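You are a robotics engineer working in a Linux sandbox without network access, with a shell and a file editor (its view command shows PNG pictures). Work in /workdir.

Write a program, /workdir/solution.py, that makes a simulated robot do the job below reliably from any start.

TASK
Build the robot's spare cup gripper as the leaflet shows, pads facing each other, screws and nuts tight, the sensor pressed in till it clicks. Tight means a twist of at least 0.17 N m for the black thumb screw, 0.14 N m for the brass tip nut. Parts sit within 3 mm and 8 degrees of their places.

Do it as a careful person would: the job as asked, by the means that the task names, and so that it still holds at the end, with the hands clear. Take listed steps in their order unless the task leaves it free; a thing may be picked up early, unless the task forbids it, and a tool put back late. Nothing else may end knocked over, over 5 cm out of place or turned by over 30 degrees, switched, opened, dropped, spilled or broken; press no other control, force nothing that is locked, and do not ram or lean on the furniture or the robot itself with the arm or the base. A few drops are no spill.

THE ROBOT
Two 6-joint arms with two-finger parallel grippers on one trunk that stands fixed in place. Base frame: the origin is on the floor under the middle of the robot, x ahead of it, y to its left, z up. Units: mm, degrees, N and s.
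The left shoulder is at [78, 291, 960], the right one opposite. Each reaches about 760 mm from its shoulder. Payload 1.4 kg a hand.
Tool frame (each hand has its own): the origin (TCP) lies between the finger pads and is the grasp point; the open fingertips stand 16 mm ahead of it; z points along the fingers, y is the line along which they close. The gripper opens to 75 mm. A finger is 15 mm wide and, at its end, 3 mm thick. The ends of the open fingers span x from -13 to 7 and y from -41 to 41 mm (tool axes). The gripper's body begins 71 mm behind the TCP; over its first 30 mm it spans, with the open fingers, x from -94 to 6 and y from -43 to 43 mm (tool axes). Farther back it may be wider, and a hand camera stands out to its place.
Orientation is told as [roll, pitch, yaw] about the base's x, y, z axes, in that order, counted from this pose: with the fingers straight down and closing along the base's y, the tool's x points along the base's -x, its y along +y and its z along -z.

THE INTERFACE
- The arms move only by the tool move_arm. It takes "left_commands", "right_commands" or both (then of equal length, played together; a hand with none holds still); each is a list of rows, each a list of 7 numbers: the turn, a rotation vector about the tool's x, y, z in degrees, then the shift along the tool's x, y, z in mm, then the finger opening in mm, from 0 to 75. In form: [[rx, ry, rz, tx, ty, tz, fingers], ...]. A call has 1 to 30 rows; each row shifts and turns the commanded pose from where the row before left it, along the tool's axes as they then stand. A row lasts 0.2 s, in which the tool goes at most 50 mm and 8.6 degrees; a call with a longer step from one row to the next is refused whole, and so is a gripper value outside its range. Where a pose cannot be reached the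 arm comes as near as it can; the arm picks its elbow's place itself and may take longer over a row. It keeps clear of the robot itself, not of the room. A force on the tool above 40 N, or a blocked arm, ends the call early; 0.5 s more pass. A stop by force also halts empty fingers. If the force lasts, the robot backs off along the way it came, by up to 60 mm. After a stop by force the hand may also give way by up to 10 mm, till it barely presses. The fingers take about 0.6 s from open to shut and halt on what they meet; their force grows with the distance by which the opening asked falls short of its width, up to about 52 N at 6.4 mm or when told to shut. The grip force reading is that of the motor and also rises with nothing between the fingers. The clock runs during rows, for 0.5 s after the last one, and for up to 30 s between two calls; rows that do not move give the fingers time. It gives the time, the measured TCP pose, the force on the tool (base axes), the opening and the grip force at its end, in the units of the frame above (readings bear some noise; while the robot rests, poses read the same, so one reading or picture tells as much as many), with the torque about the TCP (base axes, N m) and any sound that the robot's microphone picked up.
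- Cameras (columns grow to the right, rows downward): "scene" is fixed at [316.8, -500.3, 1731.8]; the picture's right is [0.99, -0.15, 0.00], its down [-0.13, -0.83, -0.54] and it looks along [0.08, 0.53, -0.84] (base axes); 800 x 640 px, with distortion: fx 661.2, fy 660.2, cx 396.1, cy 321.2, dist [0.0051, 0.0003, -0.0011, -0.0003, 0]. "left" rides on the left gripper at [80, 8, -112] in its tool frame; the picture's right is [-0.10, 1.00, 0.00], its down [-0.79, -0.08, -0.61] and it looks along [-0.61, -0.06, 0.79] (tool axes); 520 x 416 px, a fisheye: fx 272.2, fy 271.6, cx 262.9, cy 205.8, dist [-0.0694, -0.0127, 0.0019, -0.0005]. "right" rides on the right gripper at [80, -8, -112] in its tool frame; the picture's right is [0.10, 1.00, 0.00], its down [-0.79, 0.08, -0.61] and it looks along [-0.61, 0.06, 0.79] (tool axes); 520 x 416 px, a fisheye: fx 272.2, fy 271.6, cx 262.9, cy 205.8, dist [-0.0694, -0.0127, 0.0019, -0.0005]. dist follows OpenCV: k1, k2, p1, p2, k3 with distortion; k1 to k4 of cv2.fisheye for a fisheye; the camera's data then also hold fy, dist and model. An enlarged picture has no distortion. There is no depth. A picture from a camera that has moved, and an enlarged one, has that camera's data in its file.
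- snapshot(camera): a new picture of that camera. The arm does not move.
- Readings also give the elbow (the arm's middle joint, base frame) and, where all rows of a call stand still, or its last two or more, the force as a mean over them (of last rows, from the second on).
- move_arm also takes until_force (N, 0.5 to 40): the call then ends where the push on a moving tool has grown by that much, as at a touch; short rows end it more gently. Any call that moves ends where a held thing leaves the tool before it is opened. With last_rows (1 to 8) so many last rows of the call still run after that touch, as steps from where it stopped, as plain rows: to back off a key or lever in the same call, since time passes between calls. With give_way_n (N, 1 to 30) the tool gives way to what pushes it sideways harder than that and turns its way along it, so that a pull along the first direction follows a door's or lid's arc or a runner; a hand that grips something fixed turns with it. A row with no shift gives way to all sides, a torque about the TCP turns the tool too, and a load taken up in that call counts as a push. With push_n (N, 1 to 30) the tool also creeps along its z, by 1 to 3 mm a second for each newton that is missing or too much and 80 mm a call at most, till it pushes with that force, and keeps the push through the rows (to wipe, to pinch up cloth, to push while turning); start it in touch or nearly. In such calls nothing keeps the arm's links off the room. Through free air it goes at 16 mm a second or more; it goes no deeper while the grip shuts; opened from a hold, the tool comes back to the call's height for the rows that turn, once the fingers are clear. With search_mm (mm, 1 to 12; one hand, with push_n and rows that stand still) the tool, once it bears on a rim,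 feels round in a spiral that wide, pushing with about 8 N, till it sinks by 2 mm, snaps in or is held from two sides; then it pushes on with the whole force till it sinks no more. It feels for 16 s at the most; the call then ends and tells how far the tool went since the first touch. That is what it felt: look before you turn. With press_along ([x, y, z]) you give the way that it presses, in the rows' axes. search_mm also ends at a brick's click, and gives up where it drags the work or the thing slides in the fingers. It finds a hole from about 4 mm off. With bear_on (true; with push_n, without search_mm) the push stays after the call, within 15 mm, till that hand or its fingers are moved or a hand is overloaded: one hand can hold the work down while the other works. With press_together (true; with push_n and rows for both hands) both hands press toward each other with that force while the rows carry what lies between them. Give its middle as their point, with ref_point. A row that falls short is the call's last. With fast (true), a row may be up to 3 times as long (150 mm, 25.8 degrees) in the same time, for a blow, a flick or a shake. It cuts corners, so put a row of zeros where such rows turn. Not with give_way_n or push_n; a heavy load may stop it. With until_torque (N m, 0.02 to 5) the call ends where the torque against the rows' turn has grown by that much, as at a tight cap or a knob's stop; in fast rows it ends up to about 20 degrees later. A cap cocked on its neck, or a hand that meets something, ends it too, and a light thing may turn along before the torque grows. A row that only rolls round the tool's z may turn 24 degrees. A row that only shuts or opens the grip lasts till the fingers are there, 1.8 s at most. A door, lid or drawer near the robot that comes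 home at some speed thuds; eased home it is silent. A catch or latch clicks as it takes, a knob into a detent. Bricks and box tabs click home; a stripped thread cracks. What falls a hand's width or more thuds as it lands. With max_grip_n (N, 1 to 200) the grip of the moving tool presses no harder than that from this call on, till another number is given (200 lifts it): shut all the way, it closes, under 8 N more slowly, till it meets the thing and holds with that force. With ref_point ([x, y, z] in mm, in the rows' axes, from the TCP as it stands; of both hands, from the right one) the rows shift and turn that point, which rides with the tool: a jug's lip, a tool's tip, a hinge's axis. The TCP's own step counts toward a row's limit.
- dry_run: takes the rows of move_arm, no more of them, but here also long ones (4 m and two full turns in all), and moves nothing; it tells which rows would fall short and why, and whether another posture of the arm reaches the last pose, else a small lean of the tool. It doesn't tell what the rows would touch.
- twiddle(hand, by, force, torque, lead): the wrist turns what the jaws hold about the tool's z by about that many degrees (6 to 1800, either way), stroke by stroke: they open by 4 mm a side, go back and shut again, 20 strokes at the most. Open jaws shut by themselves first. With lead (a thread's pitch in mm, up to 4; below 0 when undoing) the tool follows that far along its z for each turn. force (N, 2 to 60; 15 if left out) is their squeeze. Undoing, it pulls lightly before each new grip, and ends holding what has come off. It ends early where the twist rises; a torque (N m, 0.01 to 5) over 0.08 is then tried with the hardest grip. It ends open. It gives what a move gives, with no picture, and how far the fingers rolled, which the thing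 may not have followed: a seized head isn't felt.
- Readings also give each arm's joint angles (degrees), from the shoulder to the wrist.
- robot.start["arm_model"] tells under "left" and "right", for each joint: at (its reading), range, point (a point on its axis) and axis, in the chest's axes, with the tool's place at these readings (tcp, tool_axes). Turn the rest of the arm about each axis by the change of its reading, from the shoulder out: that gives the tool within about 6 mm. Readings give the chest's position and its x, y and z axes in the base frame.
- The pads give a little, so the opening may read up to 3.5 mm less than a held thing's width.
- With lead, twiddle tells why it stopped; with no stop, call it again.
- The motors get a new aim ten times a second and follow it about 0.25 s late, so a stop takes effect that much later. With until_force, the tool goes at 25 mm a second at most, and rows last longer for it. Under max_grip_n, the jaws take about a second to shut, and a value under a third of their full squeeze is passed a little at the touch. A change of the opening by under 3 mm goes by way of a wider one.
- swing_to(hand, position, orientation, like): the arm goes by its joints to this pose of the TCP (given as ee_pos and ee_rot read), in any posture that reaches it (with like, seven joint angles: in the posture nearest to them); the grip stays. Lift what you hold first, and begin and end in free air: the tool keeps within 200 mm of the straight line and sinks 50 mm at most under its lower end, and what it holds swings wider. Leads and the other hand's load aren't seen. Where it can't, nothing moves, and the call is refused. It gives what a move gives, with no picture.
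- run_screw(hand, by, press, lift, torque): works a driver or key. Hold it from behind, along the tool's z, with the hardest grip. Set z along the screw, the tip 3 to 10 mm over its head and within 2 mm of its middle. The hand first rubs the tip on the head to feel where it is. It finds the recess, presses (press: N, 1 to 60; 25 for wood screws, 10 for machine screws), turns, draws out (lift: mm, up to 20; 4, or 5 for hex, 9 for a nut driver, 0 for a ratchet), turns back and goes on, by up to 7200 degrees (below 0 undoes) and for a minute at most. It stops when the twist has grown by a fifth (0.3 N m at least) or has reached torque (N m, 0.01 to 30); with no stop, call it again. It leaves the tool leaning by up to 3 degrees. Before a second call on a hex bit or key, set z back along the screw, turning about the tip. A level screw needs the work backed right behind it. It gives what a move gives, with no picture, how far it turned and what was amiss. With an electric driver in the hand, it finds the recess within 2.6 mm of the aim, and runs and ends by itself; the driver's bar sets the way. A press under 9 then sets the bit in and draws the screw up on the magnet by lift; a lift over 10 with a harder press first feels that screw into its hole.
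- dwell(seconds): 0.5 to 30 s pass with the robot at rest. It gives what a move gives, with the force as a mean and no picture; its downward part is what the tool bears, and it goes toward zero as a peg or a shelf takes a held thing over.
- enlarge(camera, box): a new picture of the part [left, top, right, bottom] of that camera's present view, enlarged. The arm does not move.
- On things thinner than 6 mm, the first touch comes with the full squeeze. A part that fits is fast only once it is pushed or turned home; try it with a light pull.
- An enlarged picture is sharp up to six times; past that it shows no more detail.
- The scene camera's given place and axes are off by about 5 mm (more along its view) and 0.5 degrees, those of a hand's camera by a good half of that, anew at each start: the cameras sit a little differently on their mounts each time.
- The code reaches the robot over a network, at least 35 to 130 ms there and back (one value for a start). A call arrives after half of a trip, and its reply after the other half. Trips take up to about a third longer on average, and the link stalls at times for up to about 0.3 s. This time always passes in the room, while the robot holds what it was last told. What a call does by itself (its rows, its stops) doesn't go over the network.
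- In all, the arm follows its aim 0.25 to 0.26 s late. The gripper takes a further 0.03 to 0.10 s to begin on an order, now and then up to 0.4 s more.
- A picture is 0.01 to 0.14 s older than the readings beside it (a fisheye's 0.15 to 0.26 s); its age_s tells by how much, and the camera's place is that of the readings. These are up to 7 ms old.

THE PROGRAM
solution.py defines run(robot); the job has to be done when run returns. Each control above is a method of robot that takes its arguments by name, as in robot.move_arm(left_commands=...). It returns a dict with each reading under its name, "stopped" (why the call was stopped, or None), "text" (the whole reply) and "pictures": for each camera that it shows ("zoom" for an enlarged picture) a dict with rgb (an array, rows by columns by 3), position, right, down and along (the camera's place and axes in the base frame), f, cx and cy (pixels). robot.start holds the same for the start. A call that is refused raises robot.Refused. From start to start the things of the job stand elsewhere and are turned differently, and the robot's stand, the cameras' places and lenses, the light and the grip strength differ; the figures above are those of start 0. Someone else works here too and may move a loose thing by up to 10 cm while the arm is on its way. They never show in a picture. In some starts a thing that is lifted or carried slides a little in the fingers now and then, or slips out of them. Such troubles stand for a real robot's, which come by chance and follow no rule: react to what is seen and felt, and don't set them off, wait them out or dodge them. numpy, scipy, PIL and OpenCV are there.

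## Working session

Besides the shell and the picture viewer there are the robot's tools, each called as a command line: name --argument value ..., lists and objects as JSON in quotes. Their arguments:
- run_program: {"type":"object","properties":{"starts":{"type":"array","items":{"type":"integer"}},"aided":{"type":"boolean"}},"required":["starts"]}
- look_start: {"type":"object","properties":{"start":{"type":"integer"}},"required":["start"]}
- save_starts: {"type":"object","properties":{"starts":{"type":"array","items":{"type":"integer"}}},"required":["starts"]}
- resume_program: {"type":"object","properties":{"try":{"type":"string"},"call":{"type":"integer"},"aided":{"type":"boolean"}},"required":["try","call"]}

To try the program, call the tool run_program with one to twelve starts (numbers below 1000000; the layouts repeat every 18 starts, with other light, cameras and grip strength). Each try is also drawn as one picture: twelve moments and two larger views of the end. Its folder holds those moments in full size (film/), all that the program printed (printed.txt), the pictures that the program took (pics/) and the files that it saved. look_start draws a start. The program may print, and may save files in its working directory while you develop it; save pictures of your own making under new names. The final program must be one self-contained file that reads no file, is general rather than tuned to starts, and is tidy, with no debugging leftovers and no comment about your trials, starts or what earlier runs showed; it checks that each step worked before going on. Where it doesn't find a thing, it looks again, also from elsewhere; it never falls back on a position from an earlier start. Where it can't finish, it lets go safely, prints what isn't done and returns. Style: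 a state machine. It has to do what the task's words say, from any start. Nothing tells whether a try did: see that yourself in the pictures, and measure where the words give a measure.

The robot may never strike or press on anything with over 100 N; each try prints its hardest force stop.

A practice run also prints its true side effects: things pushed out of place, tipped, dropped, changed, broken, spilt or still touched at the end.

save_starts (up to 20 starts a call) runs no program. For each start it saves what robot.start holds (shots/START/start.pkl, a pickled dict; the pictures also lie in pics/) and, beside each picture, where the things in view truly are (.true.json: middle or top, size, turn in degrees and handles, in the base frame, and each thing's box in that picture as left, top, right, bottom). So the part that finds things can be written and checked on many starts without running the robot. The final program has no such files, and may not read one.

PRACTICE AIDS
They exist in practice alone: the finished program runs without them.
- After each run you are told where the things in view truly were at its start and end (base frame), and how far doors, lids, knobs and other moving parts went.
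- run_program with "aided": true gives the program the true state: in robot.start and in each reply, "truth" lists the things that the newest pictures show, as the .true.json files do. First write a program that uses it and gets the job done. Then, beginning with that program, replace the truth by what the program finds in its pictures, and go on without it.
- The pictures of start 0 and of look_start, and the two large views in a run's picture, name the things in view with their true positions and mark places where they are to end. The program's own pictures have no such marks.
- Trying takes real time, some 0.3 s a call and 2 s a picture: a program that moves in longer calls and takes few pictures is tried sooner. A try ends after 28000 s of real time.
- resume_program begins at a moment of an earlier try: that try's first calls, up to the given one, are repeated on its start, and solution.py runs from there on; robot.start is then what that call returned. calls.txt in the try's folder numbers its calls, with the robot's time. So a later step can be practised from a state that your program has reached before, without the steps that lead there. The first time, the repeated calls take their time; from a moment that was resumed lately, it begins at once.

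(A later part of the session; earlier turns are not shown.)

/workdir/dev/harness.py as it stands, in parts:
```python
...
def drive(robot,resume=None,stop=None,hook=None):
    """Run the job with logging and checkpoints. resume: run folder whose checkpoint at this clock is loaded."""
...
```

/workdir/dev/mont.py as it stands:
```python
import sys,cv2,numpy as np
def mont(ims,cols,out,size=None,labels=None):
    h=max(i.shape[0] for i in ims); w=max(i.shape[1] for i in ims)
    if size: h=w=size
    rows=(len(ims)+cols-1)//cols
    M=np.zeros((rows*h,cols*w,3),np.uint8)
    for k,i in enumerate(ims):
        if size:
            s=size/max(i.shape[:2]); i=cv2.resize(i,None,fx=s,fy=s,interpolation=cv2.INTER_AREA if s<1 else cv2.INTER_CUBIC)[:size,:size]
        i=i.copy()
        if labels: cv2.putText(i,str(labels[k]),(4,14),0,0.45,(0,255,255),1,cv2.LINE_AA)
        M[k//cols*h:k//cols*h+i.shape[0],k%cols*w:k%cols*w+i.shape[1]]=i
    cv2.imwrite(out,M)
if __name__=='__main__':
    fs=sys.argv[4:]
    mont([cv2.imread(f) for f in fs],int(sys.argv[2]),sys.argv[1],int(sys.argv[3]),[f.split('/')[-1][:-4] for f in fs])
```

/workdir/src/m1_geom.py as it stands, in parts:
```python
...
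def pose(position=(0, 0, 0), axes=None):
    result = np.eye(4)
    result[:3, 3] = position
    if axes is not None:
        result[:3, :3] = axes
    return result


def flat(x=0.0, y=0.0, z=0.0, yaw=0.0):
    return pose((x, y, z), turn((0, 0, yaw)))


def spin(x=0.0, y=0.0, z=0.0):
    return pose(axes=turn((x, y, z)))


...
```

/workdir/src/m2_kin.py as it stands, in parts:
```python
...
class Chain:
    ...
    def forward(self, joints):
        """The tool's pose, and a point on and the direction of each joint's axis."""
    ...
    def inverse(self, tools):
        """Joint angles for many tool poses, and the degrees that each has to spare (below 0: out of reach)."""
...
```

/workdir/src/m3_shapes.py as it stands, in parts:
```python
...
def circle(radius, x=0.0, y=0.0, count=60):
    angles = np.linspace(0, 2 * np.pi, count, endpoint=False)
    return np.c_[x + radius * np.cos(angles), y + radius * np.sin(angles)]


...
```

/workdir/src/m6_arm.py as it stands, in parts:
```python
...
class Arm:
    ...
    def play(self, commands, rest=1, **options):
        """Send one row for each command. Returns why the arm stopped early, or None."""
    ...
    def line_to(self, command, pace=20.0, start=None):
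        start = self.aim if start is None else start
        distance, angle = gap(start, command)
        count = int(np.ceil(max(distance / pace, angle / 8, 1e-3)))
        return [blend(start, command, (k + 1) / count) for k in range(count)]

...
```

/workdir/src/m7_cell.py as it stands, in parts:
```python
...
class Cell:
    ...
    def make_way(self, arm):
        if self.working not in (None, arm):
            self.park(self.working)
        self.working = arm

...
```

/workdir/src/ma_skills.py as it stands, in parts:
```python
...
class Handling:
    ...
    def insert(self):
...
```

View /workdir/view/m.png

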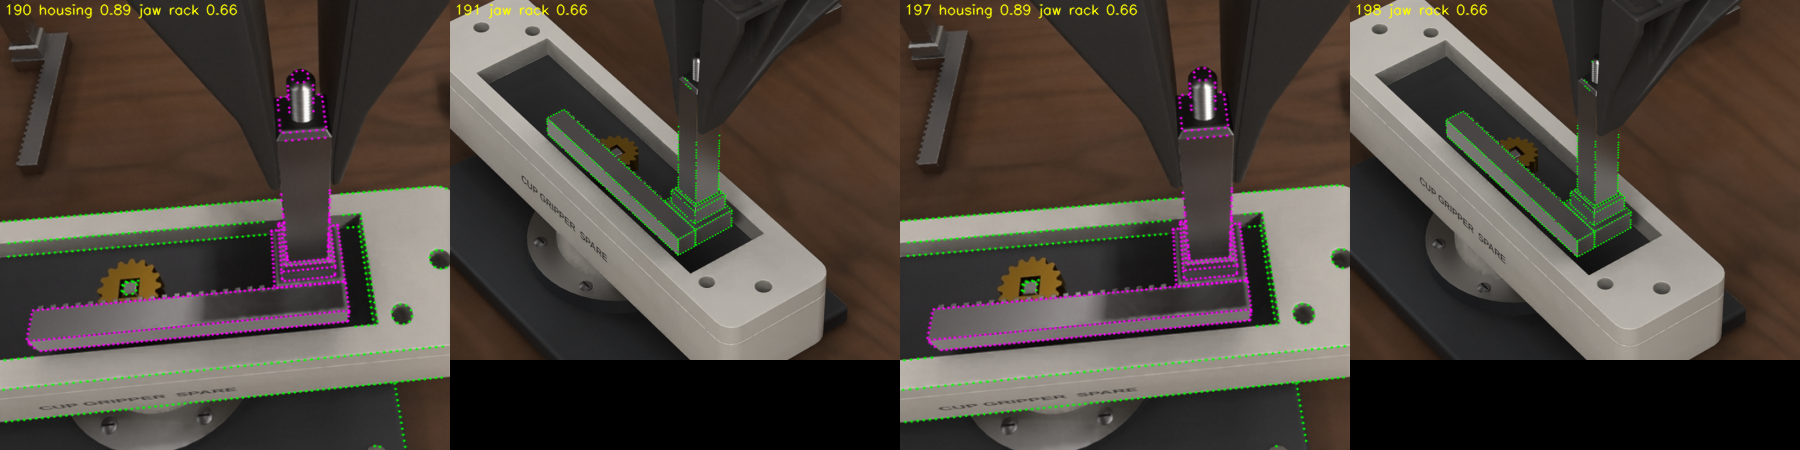

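```bash
cd /workdir && cat > solution.py <<'E'
import sys; sys.path.insert(0,'/workdir/dev')
from harness import *
def exp(job,m):
    cell=job.cell; rng=np.random.default_rng(0); D=[]
    for arm,spots in zip(cell.arms,([(470,200,20),(330,300,0)],[(480,-200,30)])):
      for x,y,lean in spots:
        head=np.degrees(np.arctan2(y-arm.chain.base[1],x-60))
        T=m.flat(x,y,900,head)@m.spin(y=-lean)@m.pose(axes=m.FINGERS_DOWN)
        cell.make_way(arm); arm.play(arm.line_to(T,30),rest=2); q0=arm.chain.inverse(T)[0][0]; c=q0.copy()
        for k in range(110):
            if k<80: c=q0+0.5*(c-q0)+rng.normal(0,1,6)*[.3,.5,.5,.8,.8,.8]
            else: c=arm.joints.copy() if k==80 else c+rng.normal(0,1,6)*0.02
            arm.play([arm.chain.forward(c)[0]],rest=2 if k%2 else 0)
            D.append(dict(side=arm.side,x=x,c=c.copy(),q=arm.joints.copy(),F=arm.force,T=arm.torque,rest=k%2,chain=arm.chain))
    pickle.dump(D,open('fr.pkl','wb'))
def run(robot): drive(robot,hook=exp)
E
```

```text
(no output)
```

run_program --starts '[0,18]'

```text
start 0: the program ran to its end; ended at 328 s after 334 calls; force stops 0; side effects: none; picture: runs/013_start0/film.png
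truly, at the start (base frame, mm): brass pinion middle [582.0, 383.0, 745.0], turned 159.0 degrees; blue cover middle [380.0, 412.0, 755.0], turned -108.0 degrees; jaw rack middle [506.0, 322.0, 786.0], turned -5.0 degrees; steel dowel middle [345.0, -47.0, 759.0], turned -90.0 degrees; white finger middle [602.0, -27.0, 768.0], turned -149.0 degrees; orange pad middle [590.0, -313.0, 762.0], turned 102.0 degrees; grey tip plate middle [343.0, 100.0, 744.0], turned -174.0 degrees; jaw rack middle [589.0, 526.0, 786.0], turned 101.0 degrees; steel dowel middle [344.0, -97.0, 759.0], turned -90.0 degrees; white finger middle [579.0, -192.0, 768.0], turned -102.0 degrees; orange pad middle [515.0, -313.0, 762.0], turned 151.0 degrees; grey tip plate middle [387.0, 27.0, 744.0], turned -143.0 degrees; cup sensor middle [587.0, 118.0, 750.0], turned -161.0 degrees; black thumb screw middle [589.0, 227.0, 758.0], turned 81.0 degrees; brass tip nut middle [573.0, -100.0, 747.0], turned -66.0 degrees; black thumb screw middle [472.0, -29.0, 758.0], turned 167.0 degrees
truly, at the end (base frame, mm): brass pinion middle [582.0, 383.0, 745.0], turned 159.0 degrees; blue cover middle [380.0, 412.0, 755.0], turned -108.0 degrees; jaw rack middle [506.0, 322.0, 786.0], turned -5.0 degrees; steel dowel middle [345.0, -47.0, 759.0], turned -90.0 degrees; white finger middle [602.0, -27.0, 768.0], turned -149.0 degrees; orange pad middle [590.0, -313.0, 762.0], turned 102.0 degrees; grey tip plate middle [343.0, 100.0, 744.0], turned -174.0 degrees; jaw rack middle [589.0, 526.0, 786.0], turned 101.0 degrees; steel dowel middle [344.0, -97.0, 759.0], turned -90.0 degrees; white finger middle [579.0, -192.0, 768.0], turned -102.0 degrees; orange pad middle [515.0, -313.0, 762.0],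 turned 151.0 degrees; grey tip plate middle [387.0, 27.0, 744.0], turned -143.0 degrees; cup sensor middle [587.0, 118.0, 750.0], turned -161.0 degrees; black thumb screw middle [589.0, 227.0, 758.0], turned 81.0 degrees; brass tip nut middle [573.0, -100.0, 747.0], turned -66.0 degrees; black thumb screw middle [472.0, -29.0, 758.0], turned 167.0 degrees
seated 0 real 173

start 18: the program ran to its end; ended at 333 s after 334 calls; force stops 0; side effects: none; picture: runs/013_start18/film.png
truly, at the start (base frame, mm): brass pinion middle [582.0, 383.0, 745.0], turned 159.0 degrees; blue cover middle [380.0, 412.0, 755.0], turned -108.0 degrees; jaw rack middle [506.0, 322.0, 786.0], turned -5.0 degrees; steel dowel middle [345.0, -47.0, 759.0], turned -90.0 degrees; white finger middle [602.0, -27.0, 768.0], turned -149.0 degrees; orange pad middle [590.0, -313.0, 762.0], turned 102.0 degrees; grey tip plate middle [343.0, 100.0, 744.0], turned -174.0 degrees; jaw rack middle [589.0, 526.0, 786.0], turned 101.0 degrees; steel dowel middle [344.0, -97.0, 759.0], turned -90.0 degrees; white finger middle [579.0, -192.0, 768.0], turned -102.0 degrees; orange pad middle [515.0, -313.0, 762.0], turned 151.0 degrees; grey tip plate middle [387.0, 27.0, 744.0], turned -143.0 degrees; cup sensor middle [587.0, 118.0, 750.0], turned -161.0 degrees; black thumb screw middle [589.0, 227.0, 758.0], turned 81.0 degrees; brass tip nut middle [573.0, -100.0, 747.0], turned -66.0 degrees; black thumb screw middle [472.0, -29.0, 758.0], turned 167.0 degrees
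truly, at the end (base frame, mm): brass pinion middle [582.0, 383.0, 745.0], turned 159.0 degrees; blue cover middle [380.0, 412.0, 755.0], turned -108.0 degrees; jaw rack middle [506.0, 322.0, 786.0], turned -5.0 degrees; steel dowel middle [345.0, -47.0, 759.0], turned -90.0 degrees; white finger middle [602.0, -27.0, 768.0], turned -149.0 degrees; orange pad middle [590.0, -313.0, 762.0], turned 102.0 degrees; grey tip plate middle [343.0, 100.0, 744.0], turned -174.0 degrees; jaw rack middle [589.0, 526.0, 786.0], turned 101.0 degrees; steel dowel middle [344.0, -97.0, 759.0], turned -90.0 degrees; white finger middle [579.0, -192.0, 768.0], turned -102.0 degrees; orange pad middle [515.0, -313.0, 762.0], turned 151.0 degrees; grey tip plate middle [387.0, 27.0, 744.0], turned -143.0 degrees; cup sensor middle [587.0, 118.0, 750.0], turned -161.0 degrees; black thumb screw middle [589.0, 227.0, 758.0], turned 81.0 degrees; brass tip nut middle [573.0, -100.0, 747.0], turned -66.0 degrees; black thumb screw middle [472.0, -29.0, 758.0], turned 167.0 degrees
seated 0 real 178
```

```bash
cd /workdir && cat > dev/d_fr.py <<'E'
from util import *
import m7_cell
def jac(ch,q):
    T,P,A=ch.forward(q); return np.c_[np.cross(A,(T[:3,3]-P)/1000),A]
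ims=[];labs=[]
for run in ('013_start0','013_start18'):
    D=pickle.load(open(f'runs/{run}/fr.pkl','rb'))
    for x in (470,330,480):
        d=[e for e in D if e['x']==x]; ch=d[0]['chain']
        c=np.array([e['c'] for e in d]); q=np.array([e['q'] for e in d]); tau=np.array([-jac(ch,e['q'])@np.r_[e['F'],e['T']] for e in d]); rest=np.array([e['rest'] for e in d])
        dq=np.diff(q,axis=0); u=c[1:]-q[:-1]; e=(c-q)[1:]; tau=tau[1:]
        print(run,x,q.mean(0))
        for j in range(6):
            up=dq[:,j]>0.12; dn=dq[:,j]<-0.12
            K=np.polyfit(e[:,j],tau[:,j],1)
            print('  j%d e up %.2f±%.2f dn %.2f±%.2f | tau up %.3f±%.3f dn %.3f±%.3f | K %.2f res %.3f | still sd %.3f'%(j+1,e[up,j].mean(),e[up,j].std(),e[dn,j].mean(),e[dn,j].std(),tau[up,j].mean(),tau[up,j].std(),tau[dn,j].mean(),tau[dn,j].std(),K[0],np.std(tau[:,j]-np.polyval(K,e[:,j])),dq[82:,j].std()))
            if x==470:
              for X,Y,sx,sy in ((u[:,j],dq[:,j],[.8,1.3,1.3,2,2,2][j],[.8,1.3,1.3,2,2,2][j]),(e[:,j],tau[:,j],np.abs(e[:,j]).max()*1.1,np.abs(tau[:,j]).max()*1.1)):
                im=np.full((260,260,3),30,np.uint8); im[130]=90; im[:,130]=90; im[0]=255; im[:,0]=255
                for a,b,r in zip(X,Y,rest[1:]): cv2.circle(im,(int(130+a/sx*130),int(130-b/sy*130)),2,(0,255,0) if r else (0,120,255),-1)
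                ims.append(im); labs.append('j%d %.2f %.2f'%(j+1,sx,sy))
o=[k for b in (0,12) for r in (0,1) for k in range(b+r,b+12,2)]
mont([ims[k] for k in o],6,'view/m.png',None,[labs[k] for k in o])
E
OMP_NUM_THREADS=1 python dev/d_fr.py
```

```text
013_start0 470 [13.74 26.2  90.79 43.   88.98  0.25]
  j1 e up 0.06±0.12 dn -0.05±0.11 | tau up 0.079±0.270 dn -0.081±0.223 | K 0.41 res 0.237 | still sd 0.034
  j2 e up 0.20±0.17 dn -0.27±0.13 | tau up -0.099±0.319 dn -0.027±0.307 | K 0.15 res 0.315 | still sd 0.036
  j3 e up -0.01±0.26 dn -0.05±0.27 | tau up 0.374±0.568 dn -0.424±0.596 | K 0.22 res 0.610 | still sd 0.065
  j4 e up 0.38±0.38 dn -0.37±0.41 | tau up 0.013±0.552 dn -0.043±0.468 | K 0.10 res 0.446 | still sd 0.049
  j5 e up 0.32±0.24 dn -0.36±0.21 | tau up 0.014±0.112 dn 0.006±0.087 | K -0.02 res 0.094 | still sd 0.013
  j6 e up 0.39±0.20 dn -0.40±0.22 | tau up 0.017±0.030 dn -0.030±0.026 | K 0.04 res 0.033 | still sd 0.037
013_start0 330 [ -0.11  11.99 110.21  58.03  89.91   0.34]
  j1 e up -0.04±0.09 dn -0.06±0.11 | tau up 0.054±0.157 dn -0.058±0.101 | K 0.12 res 0.146 | still sd 0.023
  j2 e up 0.20±0.18 dn -0.15±0.15 | tau up -0.004±0.242 dn -0.070±0.191 | K 0.22 res 0.192 | still sd 0.025
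  j3 e up -0.06±0.18 dn -0.20±0.22 | tau up 0.317±0.363 dn -0.334±0.373 | K 0.40 res 0.430 | still sd 0.057
  j4 e up 0.46±0.20 dn -0.27±0.26 | tau up -0.026±0.289 dn -0.001±0.294 | K 0.22 res 0.308 | still sd 0.017
  j5 e up 0.48±0.10 dn -0.40±0.13 | tau up 0.044±0.076 dn -0.044±0.101 | K 0.09 res 0.092 | still sd 0.000
  j6 e up 0.44±0.21 dn -0.45±0.19 | tau up 0.022±0.027 dn -0.022±0.028 | K 0.03 res 0.031 | still sd 0.024
013_start0 480 [ 13.3   20.02 101.57  28.21  90.81  -0.45]
  j1 e up 0.14±0.07 dn 0.06±0.08 | tau up 0.093±0.227 dn -0.144±0.210 | K 0.48 res 0.226 | still sd 0.033
  j2 e up 0.03±0.13 dn -0.36±0.14 | tau up -0.023±0.362 dn -0.071±0.325 | K 0.30 res 0.304 | still sd 0.035
  j3 e up 0.17±0.23 dn 0.19±0.22 | tau up 0.290±0.521 dn -0.382±0.504 | K 0.18 res 0.574 | still sd 0.064
  j4 e up 0.15±0.38 dn -0.46±0.39 | tau up 0.087±0.466 dn 0.157±0.411 | K 0.00 res 0.392 | still sd 0.050
  j5 e up 0.41±0.24 dn -0.44±0.28 | tau up 0.001±0.097 dn -0.020±0.097 | K 0.02 res 0.088 | still sd 0.015
  j6 e up 0.57±0.17 dn -0.46±0.29 | tau up 0.016±0.033 dn -0.017±0.033 | K 0.03 res 0.033 | still sd 0.024
013_start18 470 [13.74 26.26 90.61 43.07 88.96  0.23]
  j1 e up 0.01±0.08 dn -0.06±0.08 | tau up 0.060±0.202 dn -0.015±0.194 | K 0.46 res 0.210 | still sd 0.023
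  j2 e up 0.18±0.13 dn -0.21±0.14 | tau up -0.031±0.311 dn -0.040±0.240 | K 0.37 res 0.284 | still sd 0.013
  j3 e up 0.06±0.23 dn 0.07±0.26 | tau up 0.241±0.560 dn -0.318±0.529 | K -0.09 res 0.540 | still sd 0.025
  j4 e up 0.41±0.30 dn -0.48±0.40 | tau up 0.089±0.507 dn -0.005±0.418 | K 0.15 res 0.400 | still sd 0.020
  j5 e up 0.37±0.17 dn -0.37±0.24 | tau up -0.005±0.060 dn -0.004±0.084 | K 0.01 res 0.088 | still sd 0.007
  j6 e up 0.40±0.11 dn -0.38±0.28 | tau up 0.009±0.029 dn -0.023±0.021 | K 0.03 res 0.031 | still sd 0.020
013_start18 330 [ -0.05  12.01 110.04  58.14  90.02   0.4 ]
  j1 e up -0.03±0.08 dn -0.06±0.07 | tau up 0.022±0.153 dn -0.061±0.165 | K -0.14 res 0.141 | still sd 0.029
  j2 e up 0.18±0.13 dn -0.15±0.14 | tau up 0.007±0.196 dn -0.025±0.253 | K 0.12 res 0.210 | still sd 0.025
  j3 e up 0.06±0.13 dn -0.11±0.15 | tau up 0.219±0.377 dn -0.411±0.291 | K 0.91 res 0.403 | still sd 0.027
  j4 e up 0.34±0.23 dn -0.32±0.18 | tau up 0.020±0.325 dn -0.075±0.268 | K 0.20 res 0.286 | still sd 0.030
  j5 e up 0.41±0.13 dn -0.45±0.16 | tau up 0.039±0.097 dn 0.001±0.079 | K 0.04 res 0.085 | still sd 0.000
  j6 e up 0.33±0.21 dn -0.51±0.21 | tau up 0.023±0.029 dn -0.013±0.031 | K 0.04 res 0.030 | still sd 0.021
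013_start18 480 [ 13.28  19.9  101.61  28.18  90.89  -0.51]
  j1 e up 0.12±0.08 dn 0.04±0.09 | tau up 0.009±0.238 dn -0.018±0.178 | K 0.09 res 0.233 | still sd 0.055
  j2 e up 0.13±0.16 dn -0.26±0.14 | tau up -0.040±0.347 dn -0.175±0.365 | K 0.53 res 0.328 | still sd 0.026
  j3 e up 0.20±0.18 dn 0.13±0.17 | tau up 0.341±0.425 dn -0.374±0.539 | K 0.15 res 0.548 | still sd 0.047
  j4 e up 0.15±0.36 dn -0.49±0.36 | tau up -0.061±0.372 dn -0.046±0.376 | K 0.03 res 0.348 | still sd 0.046
  j5 e up 0.35±0.22 dn -0.48±0.26 | tau up 0.038±0.114 dn -0.037±0.091 | K 0.06 res 0.093 | still sd 0.014
  j6 e up 0.62±0.13 dn -0.47±0.14 | tau up 0.020±0.033 dn -0.017±0.025 | K 0.04 res 0.032 | still sd 0.023
```

View /workdir/view/m.png

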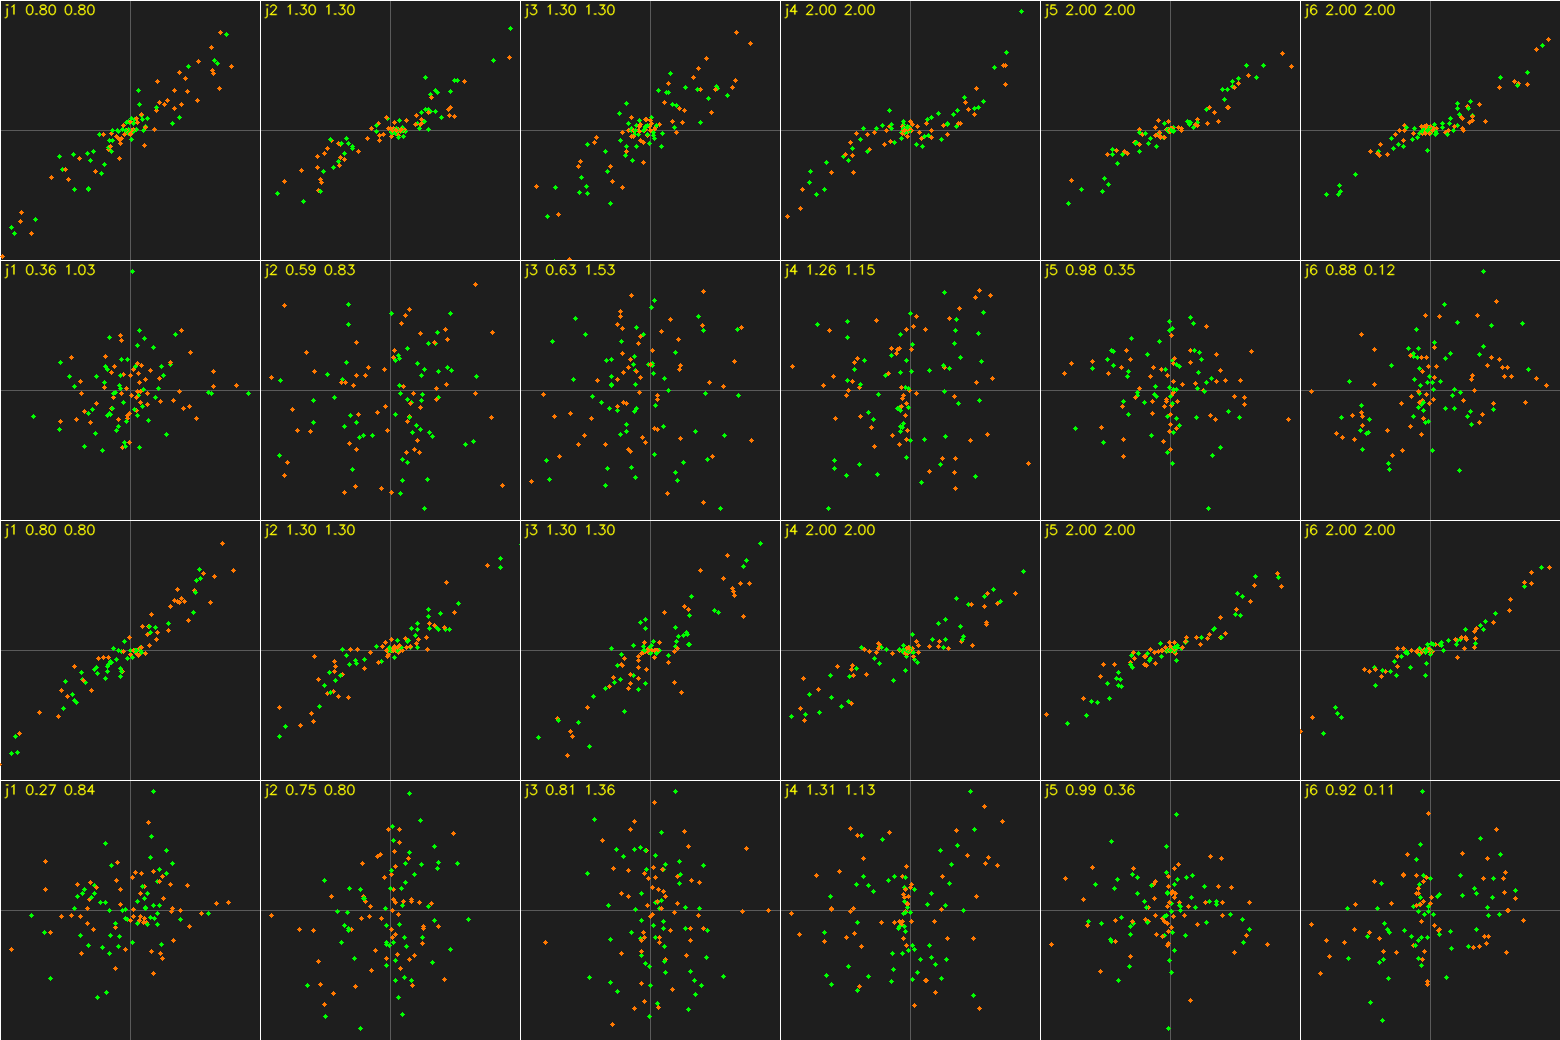

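```bash
cd /workdir && cat > dev/d_fr2.py <<'E'
from util import *
import m7_cell
R={}
for run in ('013_start0','013_start18'):
    D=pickle.load(open(f'runs/{run}/fr.pkl','rb'))
    for x in (470,330,480):
        d=[e for e in D if e['x']==x][:80]; ch=d[0]['chain']
        c=np.array([e['c'] for e in d]); q=np.array([e['q'] for e in d])
        T,P,A=ch.forward(q.mean(0)); J=np.radians(np.cross(A,T[:3,3]-P)); J=J@flat(yaw=q.mean(0)[0]*ch.signs[0])[:3,:3]
        R[run[9:],x]=c,q,J
for x in (470,330,480):
    (c,q,J),(_,q2,_)=R['0',x],R['18',x]
    print(x,'J',J[:5].round(1).tolist())
    print('  err sd',((c-q)@J).std(0),((c-q2)@J).std(0),'diff/sqrt2',((q-q2)@J).std(0)/1.41,(q-q2).std(0)/1.41)
    X=[];Y=[]
    for qq in (q,q2):
        e=c-qq; e=e-e.mean(0); u=np.diff(c,axis=0)+e[:-1]
        f=np.tanh(u/[.15,.3,.3,.6,.6,.6]); X.append(np.c_[f[1:],np.diff(c,axis=0)[1:],f[:-1]]); Y.append(e[2:])
    X=np.vstack(X);Y=np.vstack(Y)
    dg=np.array([X[:,j]@Y[:,j]/(X[:,j]@X[:,j]) for j in range(6)]); print('  diag',dg,((Y-X[:,:6]*dg)@J).std(0))
    for n in (6,12,18):
        W=np.linalg.lstsq(X[:,:n],Y,rcond=None)[0]; r=Y-X[:,:n]@W; print('  n',n,(r@J).std(0),r.std(0),'pitch',r[:,1:4].sum(1).std().round(2))
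    print(W.T[:5])
E
OMP_NUM_THREADS=1 python dev/d_fr2.py
```

```text
470 J [[-0.0, -7.4, 0.0], [-1.1, 0.0, -7.0], [-5.2, 0.0, -5.0], [-4.2, 0.0, -0.7], [0.0, 2.9, -0.0]]
  err sd [2.03 1.06 1.7 ] [1.98 1.07 1.38] diff/sqrt2 [0.67 0.53 0.65] [0.08 0.13 0.21 0.18 0.14 0.11]
  diag [0.07 0.27 0.14 0.63 0.48 0.53] [0.86 0.52 0.66]
  n 6 [0.8  0.5  0.64] [0.08 0.12 0.21 0.2  0.13 0.12] pitch 0.17
  n 12 [0.74 0.5  0.63] [0.08 0.11 0.21 0.18 0.12 0.11] pitch 0.15
  n 18 [0.72 0.48 0.59] [0.08 0.11 0.2  0.18 0.12 0.11] pitch 0.15
[[ 0.07 -0.01 -0.    0.01 -0.03 -0.03  0.02  0.    0.02 -0.01  0.04  0.01  0.03 -0.   -0.    0.01  0.02  0.  ]
 [-0.02  0.26 -0.05 -0.02  0.05 -0.08  0.05  0.02  0.09  0.04 -0.03  0.06 -0.    0.    0.01  0.03 -0.02  0.04]
 [-0.02 -0.06  0.19 -0.02 -0.03  0.14  0.07  0.05 -0.11 -0.04 -0.01 -0.12  0.    0.05  0.01  0.01  0.01 -0.07]
 [ 0.01  0.05 -0.07  0.44  0.01 -0.09 -0.05 -0.1   0.1   0.17  0.01  0.09 -0.01 -0.03  0.01  0.01  0.    0.03]
 [ 0.01  0.06  0.02 -0.02  0.39 -0.06 -0.02 -0.08  0.    0.    0.09  0.03  0.03 -0.03 -0.01  0.01  0.04  0.03]]
330 J [[-0.0, -4.7, 0.0], [-1.1, 0.0, -4.4], [-5.6, 0.0, -3.4], [-4.2, 0.0, 0.8], [0.0, 2.9, -0.0]]
  err sd [1.49 1.21 1.14] [1.48 1.2  0.95] diff/sqrt2 [0.48 0.41 0.55] [0.09 0.13 0.15 0.15 0.1  0.11]
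  diag [0.05 0.22 0.12 0.46 0.53 0.56] [0.6  0.39 0.43]
  n 6 [0.58 0.38 0.43] [0.08 0.12 0.15 0.14 0.09 0.11] pitch 0.13
  n 12 [0.57 0.37 0.42] [0.08 0.12 0.15 0.13 0.09 0.1 ] pitch 0.12
  n 18 [0.56 0.35 0.42] [0.08 0.12 0.15 0.13 0.09 0.1 ] pitch 0.12
[[ 0.05  0.01  0.04  0.    0.07 -0.02  0.01 -0.   -0.05 -0.01 -0.05  0.03  0.02 -0.02 -0.   -0.01 -0.03  0.04]
 [-0.02  0.15 -0.02  0.04 -0.03 -0.03  0.02  0.12  0.05 -0.02  0.03  0.03  0.    0.03  0.02 -0.01 -0.01  0.01]
 [ 0.03  0.02  0.14 -0.04  0.03  0.01 -0.08 -0.06 -0.03  0.02 -0.02 -0.01 -0.01 -0.02 -0.02  0.02  0.03  0.02]
 [-0.   -0.04 -0.03  0.46 -0.   -0.08 -0.01  0.08  0.04  0.    0.03  0.08  0.02  0.02  0.02 -0.05 -0.04  0.  ]
 [ 0.   -0.01 -0.01 -0.04  0.58 -0.03 -0.05  0.03  0.    0.03 -0.05  0.04 -0.01  0.01 -0.    0.01 -0.01  0.02]]
480 J [[0.0, 7.5, 0.0], [-1.0, -0.0, -7.2], [-5.4, -0.0, -5.6], [-4.0, -0.0, -1.4], [-0.0, -2.9, 0.0]]
  err sd [1.8  1.24 1.61] [1.86 1.33 1.8 ] diff/sqrt2 [0.74 0.51 0.69] [0.08 0.11 0.18 0.15 0.1  0.12]
  diag [0.06 0.27 0.1  0.61 0.57 0.63] [0.82 0.5  0.78]
  n 6 [0.78 0.49 0.75] [0.07 0.1  0.19 0.16 0.13 0.11] pitch 0.15
  n 12 [0.75 0.48 0.72] [0.07 0.1  0.19 0.16 0.12 0.1 ] pitch 0.14
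  n 18 [0.72 0.46 0.69] [0.07 0.09 0.18 0.15 0.11 0.1 ] pitch 0.14
[[ 0.04  0.    0.03  0.   -0.    0.02  0.07 -0.01  0.    0.02  0.02 -0.01  0.04 -0.    0.    0.01 -0.   -0.  ]
 [ 0.    0.27 -0.01 -0.   -0.01 -0.06 -0.02  0.    0.04 -0.    0.02  0.07  0.01  0.02  0.02 -0.01  0.03  0.03]
 [ 0.04 -0.07  0.16 -0.11 -0.03  0.11 -0.03  0.08 -0.1   0.09  0.02 -0.12 -0.    0.03 -0.03  0.06 -0.01 -0.08]
 [-0.01  0.1   0.    0.53  0.04 -0.17 -0.02 -0.14  0.03  0.07 -0.05  0.15 -0.01 -0.06  0.   -0.   -0.01  0.08]
 [-0.02  0.03  0.03 -0.05  0.42 -0.06  0.09 -0.05  0.04  0.07  0.14  0.08  0.04 -0.04  0.01  0.03  0.07  0.04]]
```

```bash
cd /workdir; ls; ls src dev runs | head -150; wc -l src/*.py dev/harness.py
```

```text
dev
pics
runs
shots
solution.py
src
start0
view
dev:
__pycache__
cal_005_start0.pkl
cal_005_start18.pkl
calobj_005_start0.pkl
calobj_005_start18.pkl
d_cal.py
d_cal2.py
d_col.py
d_fing.py
d_fing2.py
d_fr.py
d_fr2.py
d_house.py
d_parts.py
dims.py
emu.py
fingP.pkl
found_104.pkl
found_105.pkl
found_107.pkl
found_92.pkl
found_93.pkl
found_94.pkl
found_96.pkl
found_99.pkl
harness.py
leaf.py
lg.sh
mont.py
sf.py
show7.py
sol_collect.py
t0.py
t1.py
t_find.py
t_id.py
t_plan.py
truths.py
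util.py

runs:
001_start0
004_start0
005_start0
005_start18
006_start0
007_start0
008_start0
008_start1
009_start0
010_start0
010_start16
011_start100
011_start104
011_start105
011_start107
011_start92
011_start93
011_start94
011_start96
011_start99
012_start0
012_start104
013_start0
013_start18

src:
__pycache__
m1_geom.py
m2_kin.py
m3_shapes.py
m4_parts.py
m5_vision.py
m6_arm.py
m7_cell.py
m8_finder.py
m9_plan.py
ma_skills.py
mb_job.py
   113 src/m1_geom.py
   136 src/m2_kin.py
   192 src/m3_shapes.py
   304 src/m4_parts.py
   213 src/m5_vision.py
   227 src/m6_arm.py
   284 src/m7_cell.py
   159 src/m8_finder.py
   156 src/m9_plan.py
   184 src/ma_skills.py
   123 src/mb_job.py
    92 dev/harness.py
  2183 total
```

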